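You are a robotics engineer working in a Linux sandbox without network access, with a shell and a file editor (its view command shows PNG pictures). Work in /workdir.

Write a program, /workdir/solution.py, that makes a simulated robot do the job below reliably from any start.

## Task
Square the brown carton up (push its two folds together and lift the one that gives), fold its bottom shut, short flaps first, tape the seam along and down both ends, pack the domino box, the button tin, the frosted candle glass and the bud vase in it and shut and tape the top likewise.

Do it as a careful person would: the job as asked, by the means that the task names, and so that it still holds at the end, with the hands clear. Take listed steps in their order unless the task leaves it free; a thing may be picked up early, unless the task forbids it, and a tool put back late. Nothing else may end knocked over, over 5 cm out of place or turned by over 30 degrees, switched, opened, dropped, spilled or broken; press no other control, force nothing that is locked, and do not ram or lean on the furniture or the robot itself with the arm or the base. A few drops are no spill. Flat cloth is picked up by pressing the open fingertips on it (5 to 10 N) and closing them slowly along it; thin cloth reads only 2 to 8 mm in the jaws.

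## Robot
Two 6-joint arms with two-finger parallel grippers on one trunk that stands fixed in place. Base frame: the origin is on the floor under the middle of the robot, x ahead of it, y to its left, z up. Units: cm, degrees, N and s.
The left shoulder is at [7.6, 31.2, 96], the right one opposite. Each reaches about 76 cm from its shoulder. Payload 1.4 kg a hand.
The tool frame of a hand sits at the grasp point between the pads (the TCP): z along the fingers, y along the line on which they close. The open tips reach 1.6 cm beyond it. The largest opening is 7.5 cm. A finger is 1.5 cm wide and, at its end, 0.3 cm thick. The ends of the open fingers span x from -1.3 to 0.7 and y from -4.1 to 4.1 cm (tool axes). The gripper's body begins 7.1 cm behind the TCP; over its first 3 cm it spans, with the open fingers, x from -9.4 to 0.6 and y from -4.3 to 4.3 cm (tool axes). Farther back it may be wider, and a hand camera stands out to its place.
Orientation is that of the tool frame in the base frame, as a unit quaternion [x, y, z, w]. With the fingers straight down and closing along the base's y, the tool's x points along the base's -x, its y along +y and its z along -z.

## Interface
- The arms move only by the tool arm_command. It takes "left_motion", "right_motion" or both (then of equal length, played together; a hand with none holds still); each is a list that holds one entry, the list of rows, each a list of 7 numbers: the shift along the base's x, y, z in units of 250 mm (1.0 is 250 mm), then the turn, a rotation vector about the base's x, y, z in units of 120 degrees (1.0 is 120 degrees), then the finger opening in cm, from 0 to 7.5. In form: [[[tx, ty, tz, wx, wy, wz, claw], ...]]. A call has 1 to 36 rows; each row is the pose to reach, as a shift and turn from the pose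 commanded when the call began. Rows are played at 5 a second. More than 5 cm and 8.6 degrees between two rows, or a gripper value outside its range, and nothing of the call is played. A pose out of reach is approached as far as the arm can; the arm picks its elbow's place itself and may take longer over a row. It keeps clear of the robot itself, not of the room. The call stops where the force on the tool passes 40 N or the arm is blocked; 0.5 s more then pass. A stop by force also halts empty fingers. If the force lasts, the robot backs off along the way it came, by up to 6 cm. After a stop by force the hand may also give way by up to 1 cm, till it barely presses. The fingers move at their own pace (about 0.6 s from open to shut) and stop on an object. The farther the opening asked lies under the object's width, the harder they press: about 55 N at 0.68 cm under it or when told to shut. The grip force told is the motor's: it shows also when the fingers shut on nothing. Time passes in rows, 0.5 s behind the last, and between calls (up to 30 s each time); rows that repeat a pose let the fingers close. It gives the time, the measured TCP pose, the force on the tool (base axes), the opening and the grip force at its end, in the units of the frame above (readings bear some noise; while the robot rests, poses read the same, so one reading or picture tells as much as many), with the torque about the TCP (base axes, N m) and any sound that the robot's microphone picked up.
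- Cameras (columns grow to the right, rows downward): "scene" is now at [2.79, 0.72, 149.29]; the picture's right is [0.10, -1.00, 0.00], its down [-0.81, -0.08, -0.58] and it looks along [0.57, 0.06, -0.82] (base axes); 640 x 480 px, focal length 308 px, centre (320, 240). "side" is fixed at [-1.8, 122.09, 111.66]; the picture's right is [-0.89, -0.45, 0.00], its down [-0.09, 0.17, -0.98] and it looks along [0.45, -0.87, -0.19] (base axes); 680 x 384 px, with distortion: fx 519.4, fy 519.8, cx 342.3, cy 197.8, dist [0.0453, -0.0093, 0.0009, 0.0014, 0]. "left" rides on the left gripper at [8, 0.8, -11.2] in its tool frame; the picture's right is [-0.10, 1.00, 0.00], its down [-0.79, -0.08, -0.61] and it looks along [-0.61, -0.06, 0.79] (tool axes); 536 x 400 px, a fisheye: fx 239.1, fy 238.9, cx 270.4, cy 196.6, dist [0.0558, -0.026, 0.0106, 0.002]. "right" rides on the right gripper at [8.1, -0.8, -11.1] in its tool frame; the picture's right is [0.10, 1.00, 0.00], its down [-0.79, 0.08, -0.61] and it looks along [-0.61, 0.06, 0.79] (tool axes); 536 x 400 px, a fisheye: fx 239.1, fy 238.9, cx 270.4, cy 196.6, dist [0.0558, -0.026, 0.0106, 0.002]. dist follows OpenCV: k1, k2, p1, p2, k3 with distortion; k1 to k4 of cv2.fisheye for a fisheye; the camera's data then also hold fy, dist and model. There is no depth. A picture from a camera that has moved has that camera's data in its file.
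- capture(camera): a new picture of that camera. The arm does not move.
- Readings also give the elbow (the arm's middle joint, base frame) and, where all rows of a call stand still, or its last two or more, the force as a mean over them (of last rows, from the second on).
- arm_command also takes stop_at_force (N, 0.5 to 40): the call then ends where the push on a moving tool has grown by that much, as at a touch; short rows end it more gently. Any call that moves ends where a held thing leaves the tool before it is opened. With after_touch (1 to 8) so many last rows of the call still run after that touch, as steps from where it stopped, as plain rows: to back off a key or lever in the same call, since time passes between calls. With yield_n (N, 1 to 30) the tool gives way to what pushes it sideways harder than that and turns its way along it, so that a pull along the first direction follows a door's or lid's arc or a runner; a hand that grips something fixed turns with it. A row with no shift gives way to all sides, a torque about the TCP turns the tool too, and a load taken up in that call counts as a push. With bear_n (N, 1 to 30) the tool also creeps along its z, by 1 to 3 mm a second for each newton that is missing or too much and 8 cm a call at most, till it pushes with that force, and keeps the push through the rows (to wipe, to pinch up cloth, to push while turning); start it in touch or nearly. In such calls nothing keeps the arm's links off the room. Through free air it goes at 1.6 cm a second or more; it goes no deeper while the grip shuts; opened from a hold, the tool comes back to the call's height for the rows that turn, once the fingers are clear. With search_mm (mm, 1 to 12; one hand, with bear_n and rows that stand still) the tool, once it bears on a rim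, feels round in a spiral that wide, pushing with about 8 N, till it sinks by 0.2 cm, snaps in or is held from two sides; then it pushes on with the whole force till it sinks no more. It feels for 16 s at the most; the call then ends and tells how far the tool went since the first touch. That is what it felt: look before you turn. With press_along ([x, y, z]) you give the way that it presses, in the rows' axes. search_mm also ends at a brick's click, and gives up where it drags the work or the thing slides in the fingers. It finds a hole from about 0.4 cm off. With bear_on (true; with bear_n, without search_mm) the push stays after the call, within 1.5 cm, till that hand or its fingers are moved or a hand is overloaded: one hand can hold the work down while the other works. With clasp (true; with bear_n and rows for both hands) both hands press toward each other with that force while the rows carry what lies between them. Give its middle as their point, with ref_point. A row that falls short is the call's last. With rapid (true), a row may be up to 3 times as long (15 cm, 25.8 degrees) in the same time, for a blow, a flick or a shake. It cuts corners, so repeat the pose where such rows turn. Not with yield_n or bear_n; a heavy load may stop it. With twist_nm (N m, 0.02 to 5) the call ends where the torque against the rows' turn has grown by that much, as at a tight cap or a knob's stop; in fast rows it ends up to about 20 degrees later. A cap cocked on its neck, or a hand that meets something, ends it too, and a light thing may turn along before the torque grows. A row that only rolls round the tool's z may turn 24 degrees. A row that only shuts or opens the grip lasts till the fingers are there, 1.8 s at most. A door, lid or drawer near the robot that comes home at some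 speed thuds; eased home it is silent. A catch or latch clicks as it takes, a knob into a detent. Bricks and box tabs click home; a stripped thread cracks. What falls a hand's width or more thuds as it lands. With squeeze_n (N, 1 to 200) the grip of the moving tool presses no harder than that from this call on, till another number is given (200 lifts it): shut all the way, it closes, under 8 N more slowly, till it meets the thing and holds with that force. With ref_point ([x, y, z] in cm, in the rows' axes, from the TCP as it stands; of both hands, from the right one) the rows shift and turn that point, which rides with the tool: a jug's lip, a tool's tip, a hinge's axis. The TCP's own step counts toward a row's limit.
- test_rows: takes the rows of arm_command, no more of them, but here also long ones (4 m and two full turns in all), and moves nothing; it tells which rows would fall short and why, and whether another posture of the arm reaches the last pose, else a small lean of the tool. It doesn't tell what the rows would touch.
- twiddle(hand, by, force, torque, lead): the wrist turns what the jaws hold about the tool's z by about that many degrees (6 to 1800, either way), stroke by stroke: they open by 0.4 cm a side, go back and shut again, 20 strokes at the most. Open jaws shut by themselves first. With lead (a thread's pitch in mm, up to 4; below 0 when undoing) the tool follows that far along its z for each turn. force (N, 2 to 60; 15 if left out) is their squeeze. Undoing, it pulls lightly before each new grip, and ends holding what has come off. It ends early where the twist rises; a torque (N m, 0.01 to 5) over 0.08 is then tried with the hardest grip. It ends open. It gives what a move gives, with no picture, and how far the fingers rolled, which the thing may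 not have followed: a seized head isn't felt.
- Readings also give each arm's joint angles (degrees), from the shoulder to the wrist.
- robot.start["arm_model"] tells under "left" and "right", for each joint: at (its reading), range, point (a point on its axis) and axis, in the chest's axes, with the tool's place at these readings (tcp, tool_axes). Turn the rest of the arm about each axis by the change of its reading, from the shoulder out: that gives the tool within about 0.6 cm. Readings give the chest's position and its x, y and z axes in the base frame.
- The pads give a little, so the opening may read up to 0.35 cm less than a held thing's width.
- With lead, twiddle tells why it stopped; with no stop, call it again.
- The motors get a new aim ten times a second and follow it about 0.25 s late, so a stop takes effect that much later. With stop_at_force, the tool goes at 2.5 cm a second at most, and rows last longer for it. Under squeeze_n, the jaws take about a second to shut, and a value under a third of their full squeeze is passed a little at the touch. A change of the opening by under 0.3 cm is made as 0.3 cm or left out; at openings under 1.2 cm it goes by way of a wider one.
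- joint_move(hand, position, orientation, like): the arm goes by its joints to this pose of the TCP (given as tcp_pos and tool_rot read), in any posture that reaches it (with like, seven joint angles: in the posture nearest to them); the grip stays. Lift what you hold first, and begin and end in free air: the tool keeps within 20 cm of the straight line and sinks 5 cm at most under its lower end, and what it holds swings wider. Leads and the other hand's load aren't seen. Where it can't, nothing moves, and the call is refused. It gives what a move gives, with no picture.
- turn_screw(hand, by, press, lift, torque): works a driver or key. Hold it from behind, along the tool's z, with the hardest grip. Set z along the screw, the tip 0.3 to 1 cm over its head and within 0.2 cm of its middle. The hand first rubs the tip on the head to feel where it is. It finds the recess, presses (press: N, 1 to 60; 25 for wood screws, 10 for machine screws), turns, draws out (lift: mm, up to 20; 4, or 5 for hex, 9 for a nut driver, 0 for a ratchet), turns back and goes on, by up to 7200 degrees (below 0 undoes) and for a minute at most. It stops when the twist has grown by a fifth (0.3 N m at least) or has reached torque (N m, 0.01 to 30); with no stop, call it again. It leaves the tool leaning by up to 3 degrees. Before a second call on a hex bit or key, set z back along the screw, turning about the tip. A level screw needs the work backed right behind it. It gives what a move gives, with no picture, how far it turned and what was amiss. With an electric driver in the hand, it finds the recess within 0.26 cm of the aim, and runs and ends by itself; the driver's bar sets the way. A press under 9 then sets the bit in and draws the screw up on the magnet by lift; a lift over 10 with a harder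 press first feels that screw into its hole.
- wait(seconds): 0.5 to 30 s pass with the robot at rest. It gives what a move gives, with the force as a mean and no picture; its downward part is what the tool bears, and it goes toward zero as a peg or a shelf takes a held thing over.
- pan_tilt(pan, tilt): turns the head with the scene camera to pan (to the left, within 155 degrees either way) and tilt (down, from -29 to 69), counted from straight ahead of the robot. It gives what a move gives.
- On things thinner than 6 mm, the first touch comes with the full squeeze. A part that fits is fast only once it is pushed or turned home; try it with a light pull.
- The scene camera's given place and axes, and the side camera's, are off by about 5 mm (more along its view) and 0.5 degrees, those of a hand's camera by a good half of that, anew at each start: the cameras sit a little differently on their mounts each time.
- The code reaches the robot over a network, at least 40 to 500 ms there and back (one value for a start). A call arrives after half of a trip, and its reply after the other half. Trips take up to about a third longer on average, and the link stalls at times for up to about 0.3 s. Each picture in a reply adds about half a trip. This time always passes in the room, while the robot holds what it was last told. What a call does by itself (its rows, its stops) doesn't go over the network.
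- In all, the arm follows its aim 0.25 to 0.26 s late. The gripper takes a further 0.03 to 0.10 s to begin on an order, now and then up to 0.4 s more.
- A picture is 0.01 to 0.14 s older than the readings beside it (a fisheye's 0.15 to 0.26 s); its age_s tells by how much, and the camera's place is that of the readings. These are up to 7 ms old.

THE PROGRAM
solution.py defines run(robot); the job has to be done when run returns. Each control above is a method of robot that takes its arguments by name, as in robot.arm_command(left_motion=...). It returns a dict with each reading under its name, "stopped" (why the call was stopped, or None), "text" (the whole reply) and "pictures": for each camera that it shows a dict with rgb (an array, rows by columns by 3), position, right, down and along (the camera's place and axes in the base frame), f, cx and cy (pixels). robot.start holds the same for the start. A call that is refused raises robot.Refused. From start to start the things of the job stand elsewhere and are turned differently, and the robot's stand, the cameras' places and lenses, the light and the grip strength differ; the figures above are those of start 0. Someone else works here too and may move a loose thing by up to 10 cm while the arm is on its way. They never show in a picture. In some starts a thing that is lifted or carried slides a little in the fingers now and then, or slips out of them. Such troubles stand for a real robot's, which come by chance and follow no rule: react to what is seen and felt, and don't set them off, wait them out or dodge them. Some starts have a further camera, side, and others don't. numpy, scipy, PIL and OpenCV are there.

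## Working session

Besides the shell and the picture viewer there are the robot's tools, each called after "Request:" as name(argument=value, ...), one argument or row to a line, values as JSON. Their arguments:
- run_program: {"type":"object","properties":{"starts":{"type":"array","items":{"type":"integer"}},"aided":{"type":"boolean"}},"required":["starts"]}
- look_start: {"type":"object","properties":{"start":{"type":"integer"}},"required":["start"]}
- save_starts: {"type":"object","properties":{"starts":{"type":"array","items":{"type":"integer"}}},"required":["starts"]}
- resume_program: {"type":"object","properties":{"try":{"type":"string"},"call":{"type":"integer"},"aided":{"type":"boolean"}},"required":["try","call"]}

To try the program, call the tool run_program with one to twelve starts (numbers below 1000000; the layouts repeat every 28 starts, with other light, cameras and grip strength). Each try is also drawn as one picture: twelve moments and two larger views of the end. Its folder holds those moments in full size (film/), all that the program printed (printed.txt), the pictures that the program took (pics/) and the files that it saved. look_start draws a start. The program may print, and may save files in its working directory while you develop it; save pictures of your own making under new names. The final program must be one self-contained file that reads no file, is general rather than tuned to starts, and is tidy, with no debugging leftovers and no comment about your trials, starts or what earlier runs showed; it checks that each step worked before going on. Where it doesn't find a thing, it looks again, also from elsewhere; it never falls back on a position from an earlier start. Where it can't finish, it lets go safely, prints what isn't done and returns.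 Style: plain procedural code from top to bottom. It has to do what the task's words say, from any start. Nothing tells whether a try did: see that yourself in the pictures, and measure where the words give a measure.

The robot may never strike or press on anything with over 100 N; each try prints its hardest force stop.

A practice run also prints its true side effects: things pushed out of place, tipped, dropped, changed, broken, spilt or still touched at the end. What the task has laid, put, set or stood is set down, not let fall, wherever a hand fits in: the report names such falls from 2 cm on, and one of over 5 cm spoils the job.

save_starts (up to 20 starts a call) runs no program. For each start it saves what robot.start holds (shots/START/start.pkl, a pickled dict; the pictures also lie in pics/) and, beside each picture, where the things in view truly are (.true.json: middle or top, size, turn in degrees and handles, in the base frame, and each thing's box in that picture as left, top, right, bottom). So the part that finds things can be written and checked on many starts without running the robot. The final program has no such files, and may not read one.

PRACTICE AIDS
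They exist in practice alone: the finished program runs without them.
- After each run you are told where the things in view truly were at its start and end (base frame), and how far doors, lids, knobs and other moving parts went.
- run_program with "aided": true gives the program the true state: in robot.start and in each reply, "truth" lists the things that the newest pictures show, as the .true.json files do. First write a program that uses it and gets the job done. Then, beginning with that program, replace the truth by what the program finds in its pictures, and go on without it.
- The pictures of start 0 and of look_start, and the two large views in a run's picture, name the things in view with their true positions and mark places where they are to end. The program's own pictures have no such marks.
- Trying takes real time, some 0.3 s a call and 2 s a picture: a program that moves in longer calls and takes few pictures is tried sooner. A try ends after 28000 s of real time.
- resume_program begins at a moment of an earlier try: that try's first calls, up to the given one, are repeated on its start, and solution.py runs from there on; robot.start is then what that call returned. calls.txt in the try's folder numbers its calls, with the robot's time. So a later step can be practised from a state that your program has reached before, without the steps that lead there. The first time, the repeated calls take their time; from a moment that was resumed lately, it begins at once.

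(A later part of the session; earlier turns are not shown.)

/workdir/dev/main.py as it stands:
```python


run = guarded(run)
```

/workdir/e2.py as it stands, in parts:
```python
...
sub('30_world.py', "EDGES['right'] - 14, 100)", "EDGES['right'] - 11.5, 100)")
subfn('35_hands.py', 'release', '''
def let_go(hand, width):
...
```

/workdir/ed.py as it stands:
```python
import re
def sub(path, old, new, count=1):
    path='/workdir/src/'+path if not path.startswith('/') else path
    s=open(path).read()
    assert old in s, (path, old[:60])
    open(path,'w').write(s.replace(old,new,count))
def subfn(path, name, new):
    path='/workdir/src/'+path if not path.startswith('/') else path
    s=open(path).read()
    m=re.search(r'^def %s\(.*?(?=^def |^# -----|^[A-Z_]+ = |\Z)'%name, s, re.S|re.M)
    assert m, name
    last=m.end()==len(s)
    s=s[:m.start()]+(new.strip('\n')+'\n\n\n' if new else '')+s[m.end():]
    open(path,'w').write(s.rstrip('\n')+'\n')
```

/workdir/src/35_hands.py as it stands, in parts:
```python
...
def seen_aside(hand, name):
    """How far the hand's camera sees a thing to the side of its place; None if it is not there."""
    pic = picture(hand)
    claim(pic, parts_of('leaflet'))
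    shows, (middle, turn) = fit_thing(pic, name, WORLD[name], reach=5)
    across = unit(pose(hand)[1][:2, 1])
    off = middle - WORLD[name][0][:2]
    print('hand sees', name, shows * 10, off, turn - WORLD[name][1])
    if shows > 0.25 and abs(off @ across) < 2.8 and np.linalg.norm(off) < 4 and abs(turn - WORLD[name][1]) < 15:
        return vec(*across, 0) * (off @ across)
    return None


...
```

```bash
cd /workdir && cat src/45_tape.py src/50_things.py
```

```text
# ---------------------------------------------------------------- the tape gun

# Points in the gun's own axes: toward its nose, toward its roll, and up as it lies on the table.
HANDLE = vec(-5.3, -1.72, -0.7)
ROLLER = vec(14.1, -5.1, 0)
# The two holds on the gun: the point that is gripped, and the tool's axes.
CARRYING = (vec(-8.5, -1.72, -0.7), DOWN)
WORKING = (HANDLE, rot(Y, -10) @ DOWN @ rot(Z, 180))


def gun_grasp(place, point, axes):
    B = rot(Z, place[1])
    return vec(*place[0][:2], TABLE + 2.6) + B @ point, B @ axes


def gun_at(mid, A, spot, tilt, ahead=0.0, down=0.0, roller=ROLLER):
    """The pose with the roller at a spot (across, along, up) of the carton, pushing along the seam and down."""
    nose, roll = A @ vec(0, -cos(tilt), -sin(tilt)), A @ vec(0, -sin(tilt), cos(tilt))
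    B = np.column_stack([nose, roll, np.cross(nose, roll)])
    push = ahead * A[:, 1] - down * Z
    return (*loaded('right', mid + A @ spot + B @ (HANDLE - roller), B @ WORKING[1], push, WORKING[1].T @ (roller - HANDLE)), 0)


def on_gun(points):
    """Where the arm's readings put these points of the gun in the hand."""
    p, R = pose('right')
    return p + (points - HANDLE) @ WORKING[1] @ R.T


def roller_astray(pic, A):
    """How far from where the arm's readings put it a picture shows the band of yellow tape under the roller."""
    band = on_gun(ROLLER + rounded((0.3, -2.4), (0.3, 2.4), middle=(0.85, -0.7)))
    view = zoomed(pic, band, 5, 220)
    yellow = np.clip(-6 * view['tints'][..., 1] - 2, -1, 1)

    def worth(off):
        inside = paint(view, [band + A @ vec(*off, 0)]) > 0
        return yellow[inside].mean() - spill(yellow, inside) - 0.03 * np.abs(off).sum()
    starts = itertools.product((-2, 0, 2), range(-3, 4))
    off, shows = max((climb(worth, start, vec(0.8, 0.8)) for start in starts), key=lambda found: found[1])
    print('roller', off, shows * 10)
    return vec(*off, 0) * (shows > 0.15)


def tape_missing(mid, A):
    """How many cm of the seam and of the near end show no tape."""
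    pic = picture('scene')
    line = [(0, along, 5.6) for along in np.arange(-10.5, 10.6, 0.5)] + [(0, 11.4, up) for up in np.arange(2, 4.6, 0.5)]
    pixels = project(pic, mid + (np.array(line)[:, None] + np.arange(-1.0, 1.1, 0.5)[:, None] * X) @ A.T).astype(np.float32)
    tape = cv2.remap(likeness(pic['tints'], 'orange').astype(np.float32), pixels[..., 0], pixels[..., 1], cv2.INTER_LINEAR)
    print('tape', ''.join('%d' % np.clip(5 * (v + 1), 0, 9) for v in tape.mean(1)))
    return 0.5 * (tape.mean(1) < 0.3).sum()


def tape(mid, A, strokes):
    """Holds the flaps shut and runs the gun up the far end, along the seam and down the near end.

    The stroke is added to strokes once the far end is taped. Before each edge the push is taken off, or the soft
    arm would fling the roller over it."""
    roller = ROLLER.copy()  # where the roller truly is in the gun's axes, as far as that has been seen and felt
    trim = np.zeros(3)      # how much farther the arm has to be sent to get it to a spot
    sounds = []

    def go(along, up, tilt, ahead=0.0, down=0.0, free=(0, 0)):
        spot, droop = vec(0, along, up), 3 * (roller - ROLLER)[1]
        sounds.append(move(right=gun_at(mid, A, spot + trim, tilt + droop, ahead, down, roller), speed=5, turn=20))
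        at = A.T @ (on_gun(roller) - mid)
        trim[:] = np.clip(trim + np.clip(spot - at, -2, 2) * vec(0.4, *free), -2.5, 2.5)
        roll_log((along, up, tilt, ahead, down), at, trim, sounds[-1] + ' ' + str(roller - ROLLER))
        if abs(at[0]) > 3 or (down and at[2] < 4) or (down > 3 and at[1] < along - 2.5):
            raise Trouble('the roller has left the seam')
        return at

    def truly_off(by):
        roller[:] += WORKING[1] @ pose('right')[1].T @ A @ by

    def astride_seam(along, up, down, width, lean, ahead=0.0):
        return tips_at('left', mid + A @ vec(0, along, up), leaning(-A @ rot(Z, -24) @ Y, lean), width, ahead * A[:, 1] - down * Z)

    def beside_seam(across, up, down, lean, ahead=0.0):
        return tips_at('left', mid + A @ vec(across, -2, up), leaning(-A[:, 0], lean), 6, ahead * A[:, 1] - down * Z)

    # Shut the flaps, and see where the carton and the roller have got to.
    move(right=swing('right', gun_at(mid, A, vec(0, -15, 14), 80)), left=swing('left', astride_seam(5.5, 16, 0, 7.5, 34)), speed=12, turn=30)
    move(left=[astride_seam(5.5, *step) for step in ((9.5, 0, 7.5, 34), (7.5, 10, 7.5, 34), (6, 16, 6, 34), (6, 18, 5.5, 34, -1.5))], speed=6); angles()
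    go(-10.5, 8.5, 80)
    go(-10.5, 8.0, 80)
    pic = picture('scene')
    _, shows, numbers = fit_carton(pic, vec(*carton_numbers()[:4], 90, 90, 90, 90))
    print('held', shows * 10, numbers, numbers[:3] - carton_numbers()[:3])
    if shows < 0.5 or numbers[4:6].min() < 75:
        raise Trouble('the flaps do not lie shut')
    expect(mid=numbers[:2], turn=numbers[2], flaps=[90, 90, 90, 90])
    mid, A = vec(*numbers[:2], mid[2]), rot(Z, numbers[2]); mark('aim')
    truly_off(roller_astray(pic, A) - (0.25, -0.5, 1.0)[len(strokes) % 3] * X)

    # The far end. Fresh tape is heard to rip off the roll; if it is not, the roller is too far to one side.
    go(-15, 7, 82)
    for dodge in (0, 1.1, -2.2):
        truly_off(dodge * X)
        go(-14.5, 0.4, 84)
        go(-14.5, -0.8, 84, free=(0, 0.6))
        sounds.clear()
        at, up = go(-12.6, -0.8, 84, 7), -0.8
        while at[2] < 3.5 and up < 8:
            up += 1.2 if at[2] < 1.5 else 0.7
            at = go(-12.6, up, 84, 7)
        if 'rip' in ''.join(sounds):
            break
        go(-13.5, up, 84)
    else:
        raise Trouble('the tape does not stick to the far end')
    strokes.append(mid)
    at = go(-12.6, up, 83, 1.5)
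    truly_off(np.clip(-12.3 - at[1], -1.5, 1) * Y)
    while at[2] < 5.8 and up < 12:
        up += 0.8
        at = go(-12.6, up, 83, 1.5)

    # The seam. Halfway, the left hand makes way for the gun.
    for _ in range(6):
        if go(-9.6, 6.9, 80, 0, 0.5, (0.5, 0))[1] > -10.3:
            break
    for along, tilt, down in ((-10.2, 77, 4), (-10.0, 75, 8), (-7.5, 73, 9)):
        go(along, 6.7, tilt, 0, down, (0.6, 0))
    move(left=astride_seam(6, 6, 14, 5.5, 47), speed=6, turn=20)
    at = go(-3, 6.7, 72, 0, 9, (0.6, 0))
    truly_off(vec(-0.15, 0, 6.5 - at[2])); mark('half')
    move(left=[astride_seam(7, 6, 0, 5.5, 47), astride_seam(8, 8.5, 0, 5.5, 47)], speed=8); angles()
    move(left=[shifted('left', 12 * A[:, 0], 6), beside_seam(13, 10, 0, 47)])
    move(left=[beside_seam(*step, 47) for step in ((6, 8, 0), (5.7, 6, 0), (5.7, 6, 17))], speed=6); angles()
    for along, tilt, down in ((3, 55, 9), (7, 46, 9), (10.2, 41, 8)):
        truly_off((6.5 - go(along, 6.7, tilt, 0, down, (0.6, 0))[2]) * Z)

    # The near end, with the left hand back by the seam, and a tilt that brings the blade to the tape.
    move(left=[beside_seam(*step) for step in ((5.7, 6, 0, 47), (5.7, 8, 0, 47), (2, 8, 0, 34), (2, 6, 0, 34), (2, 6, 20, 34),
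                                               (2, 6, 20, 34, 2.5))], speed=8); angles()
    go(11.0, 6.7, 40, 0, 3)
    truly_off(0.55 * X)
    for along, up in ((14.2, 6.9), (14.2, 3.8), (13.4, 3.4)):
        go(along, up, 38, free=(0.6, 0.6 * (up < 5)))
    for up, push in ((3.3, 3), (3.3, 7), (1.5, 7), (0.2, 7), (0.2, 7), (0.2, 7)):
        if go(12.6, up, 38 if up > 3 else 41, -push, 0, (0, 0.6))[2] < 0.7:
            break
    for tilt in (46, 51, 55):
        if 'snap' not in ''.join(sounds).split('rip')[-1]:
            go(12.6, 0.3, tilt, -6)
    move(right=gun_at(mid, A, vec(0, 16, 2), 50, roller=roller), speed=5)
    move(right=[gun_at(mid, A, vec(0, 17, 13), 55), gun_at(mid, A, vec(-15, 9, 14), 48)], speed=12)
    move(left=[beside_seam(*step) for step in ((2, 6, 20, 34), (2, 6, 0, 34), (9, 15, 0, 47))], speed=8); angles()


# ---------------------------------------------------------------- the things to pack

def footprint(name):
    """Balls that cover a thing's foot."""
    (middle, axes, half) = block_of(name)
    return np.array([(*(middle + f * (half[0] - half[1] + 0.6) * axes[:, 0])[:2], TABLE, half[1]) for f in (-1, 0, 1)])


def grasp_pose(name, place, hold):
    """The hand's pose for a hold (way round, lean, way beyond the middle, skew, slant) of a thing at a place."""
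    (middle, turn), (way, lean, beyond, skew, slant) = place, hold
    along = rot(Z, turn + way) @ X
    p = vec(*middle[:2], TABLE + THINGS[name]['height'] + abs(slant) / 35) + beyond * along
    return p, rot(along, slant) @ leaning(rot(Z, skew) @ along, lean)


def around(name, later=False):
    """The blocks that stand around a thing: now, or later when its turn to be packed has come."""
    gone = ['carton', 'tape gun'] + list(THINGS)[:list(THINGS).index(name)] if later else []
    come = [(vec(*PLACES['packing'], TABLE), np.eye(3), vec(9, 12.5, 18)), block_of('tape gun', PLACES['gun ready'])] if later else []
    return [block_of(other) for other in WORLD if other not in gone + [name]] + come + [side_wall()]


def ease(hand, p, R, blocks, width=7.5):
    """How much room, in cm, a pose leaves to the joints' ends and to everything around."""
    joints = min(room(hand, p, R), room(hand, p + 5 * Z, R) + 4) / 4
    if joints < 0.5:
        return joints - 5
    fist = hand_balls(hand, p, R, width)
    balls = np.vstack([fist, arm_balls(hand, p, R)])
    gaps = [gap_to_block(balls, *block) for block in blocks]
    return min(2.5, joints, *gaps, (balls[:, 2] - balls[:, 3]).min() - TABLE + 1, gap_to_trunk(fist))


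def best_holds(hand, name, place, holds, blocks):
    """The holds that will do, each behind its worth and its hand, the best first."""
    rated = [(ease(hand, *grasp_pose(name, place, hold), blocks), hold) for hold in holds]
    return sorted(((gap - abs(hold[1] - 35) / 100 - abs(hold[2]) / 20 - abs(hold[3]) / 15 - abs(hold[4]) / 8, hand, hold)
                   for gap, hold in rated if gap > 1), reverse=True)


def packing_holds(name, later=False):
    thing = THINGS[name]
    turns = itertools.product(range(-90, 91, 10), [0]) if is_round(name) else itertools.product((0, 180), (0, -12, 12))
    holds = [(way, thing['lean'], thing['beyond'], skew, 0) for way, skew in turns]
    return sorted((found for hand in thing['hands'] for found in best_holds(hand, name, WORLD[name], holds, around(name, later))),
                  reverse=True)


def any_holds(hand, name, place, blocks):
    end = SIZE[name][0] / 2 - 2
    if is_round(name):
        holds = itertools.product(range(-90, 91, 15), (20, 35, 45, 52, 60), [0], [0], [0])
    else:
        holds = itertools.product((0, 180), (0, 15, 30, 42, 52), (0, -end, end), (0, -12, 12, -22, 22), (0, -14, 14))
    return best_holds(hand, name, place, holds, blocks)


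def free_spots(name, zones):
    """Spots on the table that are clear of the zones and of all else, with their distance from the nearest."""
    blocks = zones + around(name)
    spots = []
    for x, y in itertools.product(np.arange(28, 70, 3.0), np.arange(-56, 57, 3.0)):
        ball = vec(x, y, TABLE + 0.5, SIZE[name][0] / 2)[None]
        gap = min(*(gap_to_block(ball, *block) for block in blocks), inside_table(ball[0]) - ball[0, 3] - 2)
        if gap > 2 and min(np.hypot(x - 6, y - 30), np.hypot(x - 6, y + 30)) < 63:
            spots.append((min(gap, 6), vec(x, y)))
    return spots


def plan_shift(name, zones, handy_only):
    """A hand, a hold and a new place for a thing; if may be, one where it can be taken for packing."""
    thing, plans = THINGS[name], []
    spots, now, later = free_spots(name, zones), around(name), around(name, True)
    for hand in SIDE:
        holds, packer = any_holds(hand, name, WORLD[name], now), hand if hand in thing['hands'] else OTHER[hand]
        for (worth, _, hold), (gap, spot) in itertools.product(holds[:1] + holds[1:9:3], spots):
            outward = bearing(spot - vec(6, 30 * SIDE[packer]))
            for swivel in (0, -25, 25):
                place = (spot, outward + swivel - hold[0])
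                there = ease(hand, *grasp_pose(name, place, (*hold[:3], 0, 0)), now)
                if there > 1.2:
                    handy = ease(packer, *grasp_pose(name, place, (hold[0], thing['lean'], thing['beyond'], 0, 0)), later)
                    far = np.linalg.norm(spot - WORLD[name][0][:2])
                    use = min(handy, 2) if handy > 1.5 else -np.linalg.norm(spot - vec(6, 30 * SIDE[packer])) / 3
                    if handy > 1.5 or not handy_only:
                        plans.append((worth + there + use + gap / 3 - far / 40 - abs(swivel) / 100, hand, hold, place))
    return max(plans, key=lambda plan: plan[0])[1:] if plans else None


def shift(name, zones, handy_only=False):
    """Puts a thing where it is out of the zones and handy. Tells whether there was a way to take hold of it."""
    plan = plan_shift(name, zones, handy_only)
    print('plan', name, plan)
    if plan:
        hand, hold, place = plan
        take(hand, name, *grasp_pose(name, WORLD[name], hold))
        rise(hand, 0)
        set_down(hand, *grasp_pose(name, place, (*hold[:3], 0, 0)))
        WORLD[name] = (place[0], 0 if is_round(name) else place[1])
        rest(hand)
    return bool(plan)


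def plan_draw(name):
    """A hand, its axes and a way along which a flat thing can be drawn to where it can be gripped."""
    (middle, turn), blocks, plans = WORLD[name], around(name), []
    top = vec(*middle[:2], TABLE + SIZE[name][2])
    for heading in range(75, 286, 15):
        for far in range(2, 25, 2):
            way = far * rot(Z, heading) @ X
            if min(gap_to_block(footprint(name) + vec(*way, 0), *block) for block in blocks) < 0.9:
                break
            holds = [any_holds(hand, name, (top + way, turn), blocks)[:1] for hand in SIDE] if far % 4 == 0 else []
            plans += [(worth - far / 8, way) for found in holds for worth, *_ in found]
    for _, way in sorted(plans, key=lambda plan: -plan[0]):
        poses = []
        for hand, lean, roll in itertools.product(SIDE, (35, 45, 55), (-90, 0, 90)):
            R = leaning(unit(top - vec(6, 30 * SIDE[hand], top[2])), lean) @ rot(Z, roll)
            poses.append((min(ease(hand, top + f * way - 1.5 * R[:, 2], R, blocks, 0) for f in (0, 0.5, 1)) - lean / 200, hand, R))
        gap, hand, R = max(poses, key=lambda one: one[0])
        if gap > 1:
            return hand, R, way
    return None


def draw_nearer(name):
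    """Presses on a flat thing that cannot be gripped where it lies, and slides it over the table."""
    plan = None if is_round(name) else plan_draw(name)
    print('draw', name, plan)
    if plan:
        hand, R, way = plan
        top = vec(*WORLD[name][0][:2], TABLE + SIZE[name][2])

        def on(f, up, down=0.0):
            return tips_at(hand, top + f * way + up * Z, R, 0, down * (0.4 * unit(way) * (f > 0) - Z))
        move(**{hand: swing(hand, hover(hand, *on(0, 0))) + [on(0, 7), on(0, 2)]})
        move(**{hand: on(0, 0, 4)}, speed=3)
        move(**{hand: [on(0.1, 0, 4), on(1, 0, 4)]}, speed=5)
        move(**{hand: on(1, 1)}, speed=8)
        rise(hand, 0)
        rest(hand)
        WORLD[name] = (top + way, WORLD[name][1])
    return bool(plan)


def free_up(name, zones):
    """For a thing that no hand can grip: moves off its nearest neighbour, or else slides it to a better place."""
    middle = WORLD[name][0][:2]
    if any(any_holds(hand, name, WORLD[name], around(name)) for hand in SIDE):
        return False
    near = (vec(*middle, TABLE) - 3 * X, np.eye(3), vec(14, 14, 5))
    apart = sorted((np.linalg.norm(WORLD[other][0][:2] - middle), other) for other in THINGS if other in WORLD and other != name)
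    return any(shift(other, zones + [near]) for far, other in apart if far < 13) or draw_nearer(name)


def put_in(hand, name, mid, A):
    """Sets the thing in the hand down in the carton. The hand goes in and out through the middle of the opening."""
    thing = THINGS[name]
    across, along = thing['place']
    ahead, width = -SIDE[hand] * A[:, 1], opening(hand) + 0.9
    slant = rot(A[:, 1], -np.sign(across) * 12)
    R = slant @ leaning(ahead, thing['lean'])
    p = vec(*mid[:2], TABLE + 1.15 + thing['height']) + A @ vec(across - np.sign(across) * 0.3, along, 0) + thing['beyond'] * ahead
    entry = p + ahead * (3 + thing['lean'] / 15 - (p - mid) @ ahead) - 0.5 * across * A[:, 0]
    top = vec(*entry[:2], TABLE + 19.5 + thing['height'])
    move(**{hand: swing(hand, (top + 2 * Z, R, 0)) + [(top, R, 0)]}, speed=15)
    angles(); tell(name)
    move(**{hand: [(vec(*entry[:2], TABLE + 13 + thing['height']), R, 0), (entry + 6 * Z, R, 0), (p + 4 * Z, R, 0)]}, speed=8)
    angles(); tell(name)
    move(**{hand: (p - 0.7 * Z, R, 0)}, speed=4)
    angles(); tell(name)
    if pose(hand)[0][2] > p[2] + 2:
        raise Trouble(f'the {name} does not go down to the bottom of the carton')
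    del WORLD[name]
    PACKED.append(name)
    let_go(hand, width)
    move(**{hand: [(p + 3.5 * slant[:, 2], R, width), (entry + 7 * Z, R, width), (top, R, width)]}, speed=8)
    angles(); tell(name)
```

```bash
cd /workdir && cat src/60_job.py dev/hooks.py
```

```text
# ---------------------------------------------------------------- the job

def choose_places():
    """Places for the work on the carton: within both arms' reach, on the table, and clear of the shakers."""
    (ahead, beside), flat, nearest = WORLD['tall shaker'][0][:2], CARTON['mid'], EDGES['near']
    folding = vec(max(42.0, nearest + 9.5), min(-3.5, beside - 21))
    PLACES.update(flat=vec(np.clip(flat[0], max(43.5, nearest + 11.5), np.clip(nearest + 28, 45, 48)), beside - 34.5, TABLE),
                  folding=folding, packing=vec(max(43.0, folding[0]), folding[1]))
    for end, least, across in (('bottom', 46.0, min(0.0, beside - np.interp(ahead, (33, 39), (30.5, 20)))), ('top', nearest + 13, min(2.0, beside - 20))):
        PLACES[end] = (vec(max(least, 6 + np.sqrt(49 ** 2 - (across + 30) ** 2)), across), 76 + across)


def gun_ease(place, hold):
    return ease('right', *gun_grasp(place, *hold), [side_wall()])


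def gun_place(turns, *holds):
    """A place for the gun, as far right as the wall and the wrist allow for these holds."""
    ahead = max(32.0, EDGES['near'] + 12)
    for aside, turn in itertools.product(np.arange(13, 24, 0.5), turns):
        middle = vec(ahead, EDGES['right'] + aside, 0) - rot(Z, turn) @ HANDLE
        if min(gun_ease((middle, turn + off), hold) for hold in holds for off in (-6, 3)) > 1.2:
            return middle[:2], turn
    raise Trouble('there is no place for the tape gun')


def work_zones():
    """Blocks on the table that the carton and the hands are going to sweep."""
    start, turn, goal = vec(*CARTON['mid'][:2], TABLE), CARTON['turn'], PLACES['flat']
    zones = [(start + f * (goal - start), rot(Z, (1 - f) * turn), vec(12.6, 18.7, 5)) for f in np.arange(1, 7) / 6]
    return zones + [(goal + 3.5 * X, np.eye(3), vec(8, 29, 5)), (vec(45.5, PLACES['folding'][1] + 1, TABLE), np.eye(3), vec(13, 17.5, 5)),
                    block_of('tape gun', PLACES['gun ready'])]


# Each of the following steps looks first. It tells that its work is done, or else it does the next part of it.

def survey():
    rest('left', 'right')
    call('pan_tilt', pan=0, tilt=55)
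    look_for('carton', 'tape gun', 'tall shaker')
    choose_places(); print(PLACES)
    calibrate()
    EDGES.clear()
    look_for('carton', 'tape gun', *THINGS)
    PLACES.update({'gun aside': gun_place([5], CARRYING), 'gun ready': gun_place(range(10, 60, 2), CARRYING, WORKING)}); print(PLACES['gun aside'], PLACES['gun ready'])
    return True


def move_gun(place):
    """Lays the tape gun at one of its places. If it has come to lie a little askew there, the hand aims off the other way."""
    look_for('tape gun')
    middle, turn = found = WORLD['tape gun']
    to = PLACES.get(place, found)
    askew = wrap(turn - to[1])
    there = np.linalg.norm(middle[:2] - to[0][:2]) < 3 and abs(askew) < 15
    if there and (place != 'gun ready' or gun_ease(found, WORKING) > -0.5):
        return True
    take('right', 'tape gun', *gun_grasp(found, *CARRYING))
    PLACES.setdefault('gun home', found)
    move(right=shifted('right', 4 * Z), speed=6)
    lower('right', *gun_grasp((to[0], to[1] - np.clip(askew, -10, 10) * there), *CARRYING))
    WORLD['tape gun'] = to
    rest('right')


def make_room():
    """Takes the things out of the way, as far as that can be done."""
    see_carton()
    look()
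    zones = work_zones()
    in_the_way = [name for name in THINGS if min(gap_to_block(footprint(name), *zone) for zone in zones) < 1]
    return not (any(shift(name, zones) for name in in_the_way) or any(free_up(name, zones) for name in in_the_way))


def place_flat():
    mid, _ = see_carton()
    off, turn = PLACES['flat'][:2] - mid[:2], wrap(CARTON['turn'])
    if -2.5 < off[0] < 1.5 and abs(off[1]) < 1.5 and abs(turn) < 6:
        return True
    part = min(1.0, 38 / max(abs(turn), 1))
    to = vec(*(mid[:2] + part * off), TABLE)
    expect(mid=to, turn=turn * (1 - part))
    drag(vec(*mid[:2], TABLE), to, -part * turn)
    rest('left', 'right')


def prepare(name):
    """While the carton is still flat: puts a thing where it can be taken for packing, as far as that can be done."""
    look_for(name)
    return packing_holds(name, later=True) or not (shift(name, work_zones(), handy_only=True) or free_up(name, work_zones()))


def open_carton(widths):
    """Squares the flat carton up, stands it bottom up, and folds the first short flap, which keeps it square."""
    mid, A = see_carton()
    shear, goal = CARTON['shear'], vec(*PLACES['folding'], TABLE + 12.6)
    across = 7.67 * rot(Z, shear) @ X
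    if CARTON['stance'] is STANDING:
        if abs(shear) < 15 and CARTON['flaps'][2] > 55:
            return True
        take_far_flap(mid + A @ across + 5.1 * Z, A, goal + across + 5.1 * Z)
    elif shear > -70 and np.abs(mid - PLACES['flat'])[:2].max() < 7 and abs(wrap(CARTON['turn'])) < 20:
        expect(stance=STANDING, mid=goal, turn=0.0)
        stand_up(mid + A @ (LYING @ across - 5.1 * X), A, goal + across + 5.1 * Z)
    else:
        if place_flat():
            expect(mid=mid + 2 * A[:, 1], shear=-55.0)
            square_up(vec(*mid[:2], TABLE), A, next(widths))
            rest('left', 'right')
        return False
    expect(mid=goal, turn=0.0, shear=-5.0)
    if shear < -20:
        bend_walls(goal, shear); mark('bent')
    expect(shear=-2.0, flaps=[0, 0, 75, 0])
    fold_first(goal, CARTON['flaps'][2])
    rest('left', 'right')


def in_place(mid, A, place, turn, slack, bring=turn_carton):
    """Tells whether the standing carton is at a place; if not, it is brought there."""
    if np.linalg.norm(mid[:2] - place) < slack and abs(wrap(CARTON['turn'] - turn)) < 3 * slack:
        return True
    expect(mid=place, turn=turn)
    bring(mid, A, vec(*place, mid[2]), rot(Z, turn))
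    rest('left', 'right')
    return False


def shut_short_flaps():
    """Folds the short flaps in. At the top, things are under the left one, so a long flap has to keep it down."""
    mid, A = see_carton()
    (far, near, left, right), top = CARTON['flaps'], CARTON['shut']
    if min(left, right) > 70:
        return True
    if not in_place(mid, A, PLACES['packing' if top else 'folding'], 0.0, 4.5):
        return False
    if left < 25:
        expect(flaps=[far, near, 50, right])
        fold('left', mid, A, Y)
    elif right < 25:
        expect(flaps=[far, near, left, 50])
        fold('right', mid, A, -Y, 30)
    elif right < 70 or not top:
        expect(flaps=[far, near, 55 if top else 90, 90])
        crease_down(mid, A, left=97 if top else 165, right=165)
    else:
        expect(flaps=[28, near, 86, 86])
        catch_short(mid, A)
    rest('left', 'right')


def shut_long_flaps(folded):
    mid, A = see_carton()
    flaps, top = list(CARTON['flaps']), CARTON['shut']
    sides = [side for side in ((0, 1) if top else (1, 0)) if side not in folded or flaps[side] < 35]
    if not sides:
        return True
    if not folded and not in_place(mid, A, *PLACES['top' if top else 'bottom'], 2.5):
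        return False
    flaps[sides[0]] = 48
    expect(flaps=flaps)
    fold(('left', 'right')[sides[0]], mid, A, (X, -X)[sides[0]])
    folded.append(sides[0])
    rest('left', 'right')


def seal(strokes):
    """Tapes the flaps shut. While the tape leaves a gap, one more stroke is made a little to the side."""
    mid, A = see_carton()
    if strokes and min(CARTON['flaps'][:2]) > 70 and tape_missing(mid, A) < 1:
        return True
    if len(strokes) < 5 and in_place(mid, A, *PLACES['top' if CARTON['shut'] else 'bottom'], 5, steer) and move_gun('gun ready'):
        take('right', 'tape gun', *gun_grasp(WORLD['tape gun'], *WORKING))
        move(right=shifted('right', 4 * Z), speed=6)
        move(right=shifted('right', 18 * Z), speed=12)
        tape(*see_carton(), strokes)
        set_down('right', *TAKEN['right'])
        rest('left', 'right')


def turn_over():
    mid, A = see_carton()
    if CARTON['stance'] is ON_END:
        expect(stance=STANDING, mid=PLACES['packing'], turn=0.0)
        set_upright(mid + 11.17 * Z - 4.7 * A[:, 0], A, PLACES['packing'])
    elif CARTON['shut']:
        return in_place(mid, A, PLACES['packing'], 0.0, 3.5)
    elif in_place(mid, A, vec(48.5, PLACES['folding'][1] + 1), 88.0, 2.5, steer):
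        expect(stance=ON_END, shut=True, mid=PLACES['folding'] + vec(2, 2.5), turn=CARTON['turn'] - 90, flaps=[0, 0, 0, 0])
        tip_over(mid, A, PLACES['folding'] + vec(2, 2.5))
    rest('left', 'right')


def pack(name):
    mid, A = see_carton()
    if name in PACKED or not in_place(mid, A, PLACES['packing'], 0.0, 4.5):
        return name in PACKED
    look_for(name)
    holds = packing_holds(name)
    print('pack hold', holds[:1])
    if holds:
        _, hand, hold = holds[0]
        take(hand, name, *grasp_pose(name, WORLD[name], hold))
        rise(hand, 0)
        put_in(hand, name, mid, A)
        rest(hand)
    elif not (shift(name, []) or free_up(name, [])):
        raise Trouble(f'there is no way to take hold of the {name}')


def insist(tries, step, *arguments):
    """Repeats a step till it finds its work done, and tells whether it did. After a mishap the hands let go first."""
    mishap = False
    for number in range(tries + 1):
        try:
            if mishap:
                withdraw()
            mishap = False
            if number < tries and step(*arguments):
                return True
        except Trouble as trouble:
            print('Trouble:', trouble)
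            mishap = True
    return False


def run(robot):
    dev_begin(robot)
    widths = itertools.cycle(((0.4, 1.3), (0.4, 1.05), (0.4, 1.55), (0.0, 1.3), (0.7, 1.3)))
    work = [('finding the things', 3, survey),
            ('laying the tape gun aside', 6, move_gun, 'gun aside'),
            ('making room', 12, make_room),
            ('sliding the flat carton into place', 8, place_flat),
            *[(f'laying the {name} ready', 6, prepare, name) for name in THINGS],
            ('making room', 6, make_room),
            ('squaring the carton up', 14, open_carton, widths),
            ('folding the short bottom flaps', 8, shut_short_flaps),
            ('folding the long bottom flaps', 8, shut_long_flaps, []),
            ('taping the bottom', 11, seal, []),
            ('turning the carton over', 11, turn_over),
            *[(f'packing the {name}', 9, pack, name) for name in THINGS],
            ('folding the short top flaps', 10, shut_short_flaps),
            ('folding the long top flaps', 8, shut_long_flaps, []),
            ('taping the top', 11, seal, [])]
    while work and insist(*work[0][1:]):
        del work[0]
    undone = [task[0] for task in work]
    if not insist(6, move_gun, 'gun home'):
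        undone.append('putting the tape gun back')
    print('Not done: ' + ', '.join(undone) if undone else 'The carton is packed and taped shut.')


# ================================================================ development hooks (not in the final program)
import json, pickle, traceback
np.set_printoptions(suppress=True, linewidth=250, precision=1)
DEV = {'n': 0, 'truth': {}, 'fresh': {}}
_log = open('log.txt', 'w')
_print = print


def print(*a):
    _log.write(' '.join(('%.1f' % x) if isinstance(x, (float, np.floating)) else str(x) for x in a) + '\n')
    _log.flush()


def _note(r):
    if r.get('truth') is not None:
        DEV['fresh'] = {t['name']: t for t in r['truth']}
        DEV['truth'].update(DEV['fresh'])


_STATE = ('AIM', 'SENT', 'HEADING', 'LAG', 'WORLD', 'LOAD', 'EDGES', 'CARTON', 'PLACES', 'PACKED', 'GREEN', 'OFFSET', 'SIZE', 'TRIED', 'TAKEN', 'GUESSES', 'STEP')
STEP = {'done': 0, 'at': 0}
_call = call


def _keep():
    with open('rec.pkl', 'ab') as f:
        pickle.dump({'n': DEV['n'], 'aim': AIM, 'r': {k: v for k, v in LINK['reply'].items() if k != 'pictures'}, 'truth': DEV['truth'], 'fresh': list(DEV['fresh']),
                     'state': {k: globals()[k] for k in _STATE if k in globals()}}, f)


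def call(name, **kw):
    r = _call(name, **kw)
    DEV['n'] += 1
    _note(r)
    if name == 'arm_command':
        s = '#%d t=%.0f' % (DEV['n'], r['time'])
        for h in SIDE:
            if h + '_motion' in kw:
                p, R = pose(h)
                s += ' | %s %s e%s r%s F%s g%.2f' % (h[0].upper(), p, p - AIM[h][0], rotvec(R @ AIM[h][1].T).round(0), felt(h).round(0), opening(h))
        extra = [l[:150] for l in r['text'].split('\n') if not l.startswith(('left_', 'right_', 'time', 'chest', 'head', 'left joints', 'right joints', 'stop'))]
        print(s, (r['stopped'] or '')[:90], extra or '')
    else:
        print('#%d %s %s' % (DEV['n'], name, kw.get('camera', '')))
        _keep()
    return r


_move = move


def move(*a, **kw):
    try:
        return _move(*a, **kw)
    finally:
        _keep()


def mark(tag):
    print('MARK', tag, DEV['n'], 't=%.0f' % LINK['reply']['time'])
    _keep()


def angles(tag=''):
    T = DEV['fresh']
    if not T:
        return
    f = lambda n: '%.0f' % T['brown carton ' + n]['now'] if 'brown carton ' + n in T else '-'
    w = [('%.1f' % (T[n]['now'] if 'back' not in n else 180 - T[n]['now'])) for n in T if 'wall' in n][:1]
    b = true_box() if 'brown carton' in T and 'brown carton back wall' in T else None
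    if not w:
        return
    print('   ', tag, 'wall', *w, 'bot', *[f(s + ' bottom flap') for s in ('front', 'back', 'left', 'right')], *(['top'] + [f(s + ' top flap') for s in ('front', 'back', 'left', 'right')] if CARTON.get('shut') else []),
          *([b[0], b[1]] if b else []))


def true_box(near=0):
    T = DEV['truth']
    if 'brown carton back wall' not in T or 'brown carton' not in T:
        return None
    a, b = vec(*T['brown carton']['centre']), vec(*T['brown carton back wall']['centre'])
    return (a + b) / 2, near + wrap(bearing(b - a) - near, 180)


def tell(*names):
    for n, t in sorted(DEV['truth'].items()):
        if any(k in n + '$' for k in names):
            print('   ', n, *[('%s=%s' % (k[0], t[k])) for k in ('centre', 'yaw', 'tilt', 'now') if k in t])


def snap(camera):
    return call('capture', camera=camera)['pictures'][camera]


def dev_begin(robot):
    begin(robot)
    _note(robot.start)
    if RESUME:
        import base64
        e = pickle.loads(base64.b64decode(RESUME))
        DEV['n'] = e['n']
        DEV['truth'] = {**e['truth'], **DEV['truth']}
        if 'state' in e:
            for k, v in e['state'].items():
                if k in ('PACKED', 'OFFSET', 'GUESSES'):
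                    globals()[k][:] = v
                elif k in globals():
                    globals()[k].update(v)
        STEP['at'] = 0
        for c in [CARTON] + GUESSES:
            if c:
                c['stance'] = next(s for s in (LYING, STANDING, ON_END) if np.allclose(s, c['stance']))
        for h in SIDE:
            LOAD[h] = LOAD[h] if LOAD[h][0] else EMPTY


def wall(n):
    return vec(*DEV['truth']['brown carton' + n]['centre'])


def body():
    T = DEV['truth']
    if not all('brown carton' + n in T for n in ('', ' back wall', ' left wall', ' right wall')):
        return
    m = (wall('') + wall(' back wall')) / 2
    y = unit(wall(' back wall') - wall(''))
    fresh = [n for n in ('left', 'right') if 'brown carton %s wall' % n in DEV['fresh']]
    x = unit(m - wall(' left wall')) if 'right' not in fresh else unit(wall(' right wall') - m)
    print('    body', m, 'long', x.round(2).tolist(), 'across', y.round(2).tolist())


def roll_log(step, at, trim, words):
    print('ROLL', np.round(step, 1), '->', at, 'trim', trim, [words] if words else '')


_look = look


def look():
    shown = _look()
    T, out = DEV['fresh'], []
    for n in list(THINGS) + ['tall shaker', 'short shaker', 'tape gun']:
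        t = T.get(n) or T.get('red ' + n)
        if n not in PACKED:
            e = '?' if not t or n not in WORLD else '%s%s' % ((WORLD[n][0][:2] - vec(*t['centre'][:2])).round(1).tolist(), '' if is_round(n) else ' %.0f' % wrap(WORLD[n][1] - t['yaw'], 360 if 'gun' in n else 180))
            out.append('%s%s %s' % (n.split()[0 if 'shaker' in n else -1], '' if n in shown else ' UNSEEN', e))
    print('    look', '; '.join(out))
    return shown


_see_carton = see_carton
_fit_carton = fit_carton


def fit_carton(*a, **k):
    r = _fit_carton(*a, **k)
    DEV.setdefault('fits', []).append(r)
    return r


def see_carton():
    DEV['fits'] = []
    try:
        return _see_carton()
    finally:
        b = carton_error()
        print('    see', *['%.0f/%.2f' % f[:2] for f in DEV['fits'][:3]], '(%d)' % len(DEV['fits']), vec(*CARTON['mid']), 'turn', CARTON['turn'], 'shear', CARTON['shear'], 'flaps', np.round(CARTON['flaps']).tolist(),
              *(['ERR', *b] if b else []))
        if b:
            angles()


def carton_error():
    P = np.array([t['centre'] for n, t in DEV['fresh'].items() if 'carton' in n and 'inside' not in n])
    if len(P) < 3:
        return None
    M = carton_panels(carton_numbers())[0].mean(1)
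    Q = M[np.linalg.norm(P[:, None] - M, axis=2).argmin(1)]
    p, q = (P - P.mean(0))[:, :2], (Q - Q.mean(0))[:, :2]
    return (Q - P).mean(0), np.degrees(np.arctan2((p[:, 0] * q[:, 1] - p[:, 1] * q[:, 0]).sum(), (p * q).sum())), 'max', np.linalg.norm(Q - P, axis=1).max()


_insist = insist


def insist(tries, step, *a):
    STEP['at'] += 1
    if STEP['at'] <= STEP['done']:
        return True
    if STEP['at'] > DEV.get('last', 99):
        raise SystemError('stop')
    def logged(*a):
        mark('%d %s %s' % (STEP['at'], step.__name__, a[0] if a and isinstance(a[0], str) else ''))
        try:
            return step(*a)
        except Trouble as t:
            _print('%s t=%.0f: %s' % (step.__name__, LINK['reply']['time'], str(t)[:70]))
            print('IN', ' '.join('%s:%d' % (f.name, f.lineno) for f in traceback.extract_tb(t.__traceback__)[1:-2]))
            raise
    ok = _insist(tries, logged, *a)
    if ok:
        STEP['done'] = STEP['at']
    else:
        _print('GAVE UP', step.__name__)
    return ok


def guarded(job):
    def run(robot):
        try:
            job(robot)
        except Exception:
            print(traceback.format_exc())
            _print(traceback.format_exc().split('\n')[-2][-150:])
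        finally:
            print('END', DEV['n'], 't=%.0f' % LINK['reply']['time'])
    return run
```

```bash
cd /workdir && cat > /tmp/e.py <<'E'
from ed import *
sub('35_hands.py', "if shows > 0.25 and abs(off @ across)", "if shows > 0.12 and abs(off @ across)")
E
cp /tmp/e.py e_tmp.py && python e_tmp.py && python build.py dev/main.py && cp -r src src_112 && nproc
```

```text
2
```

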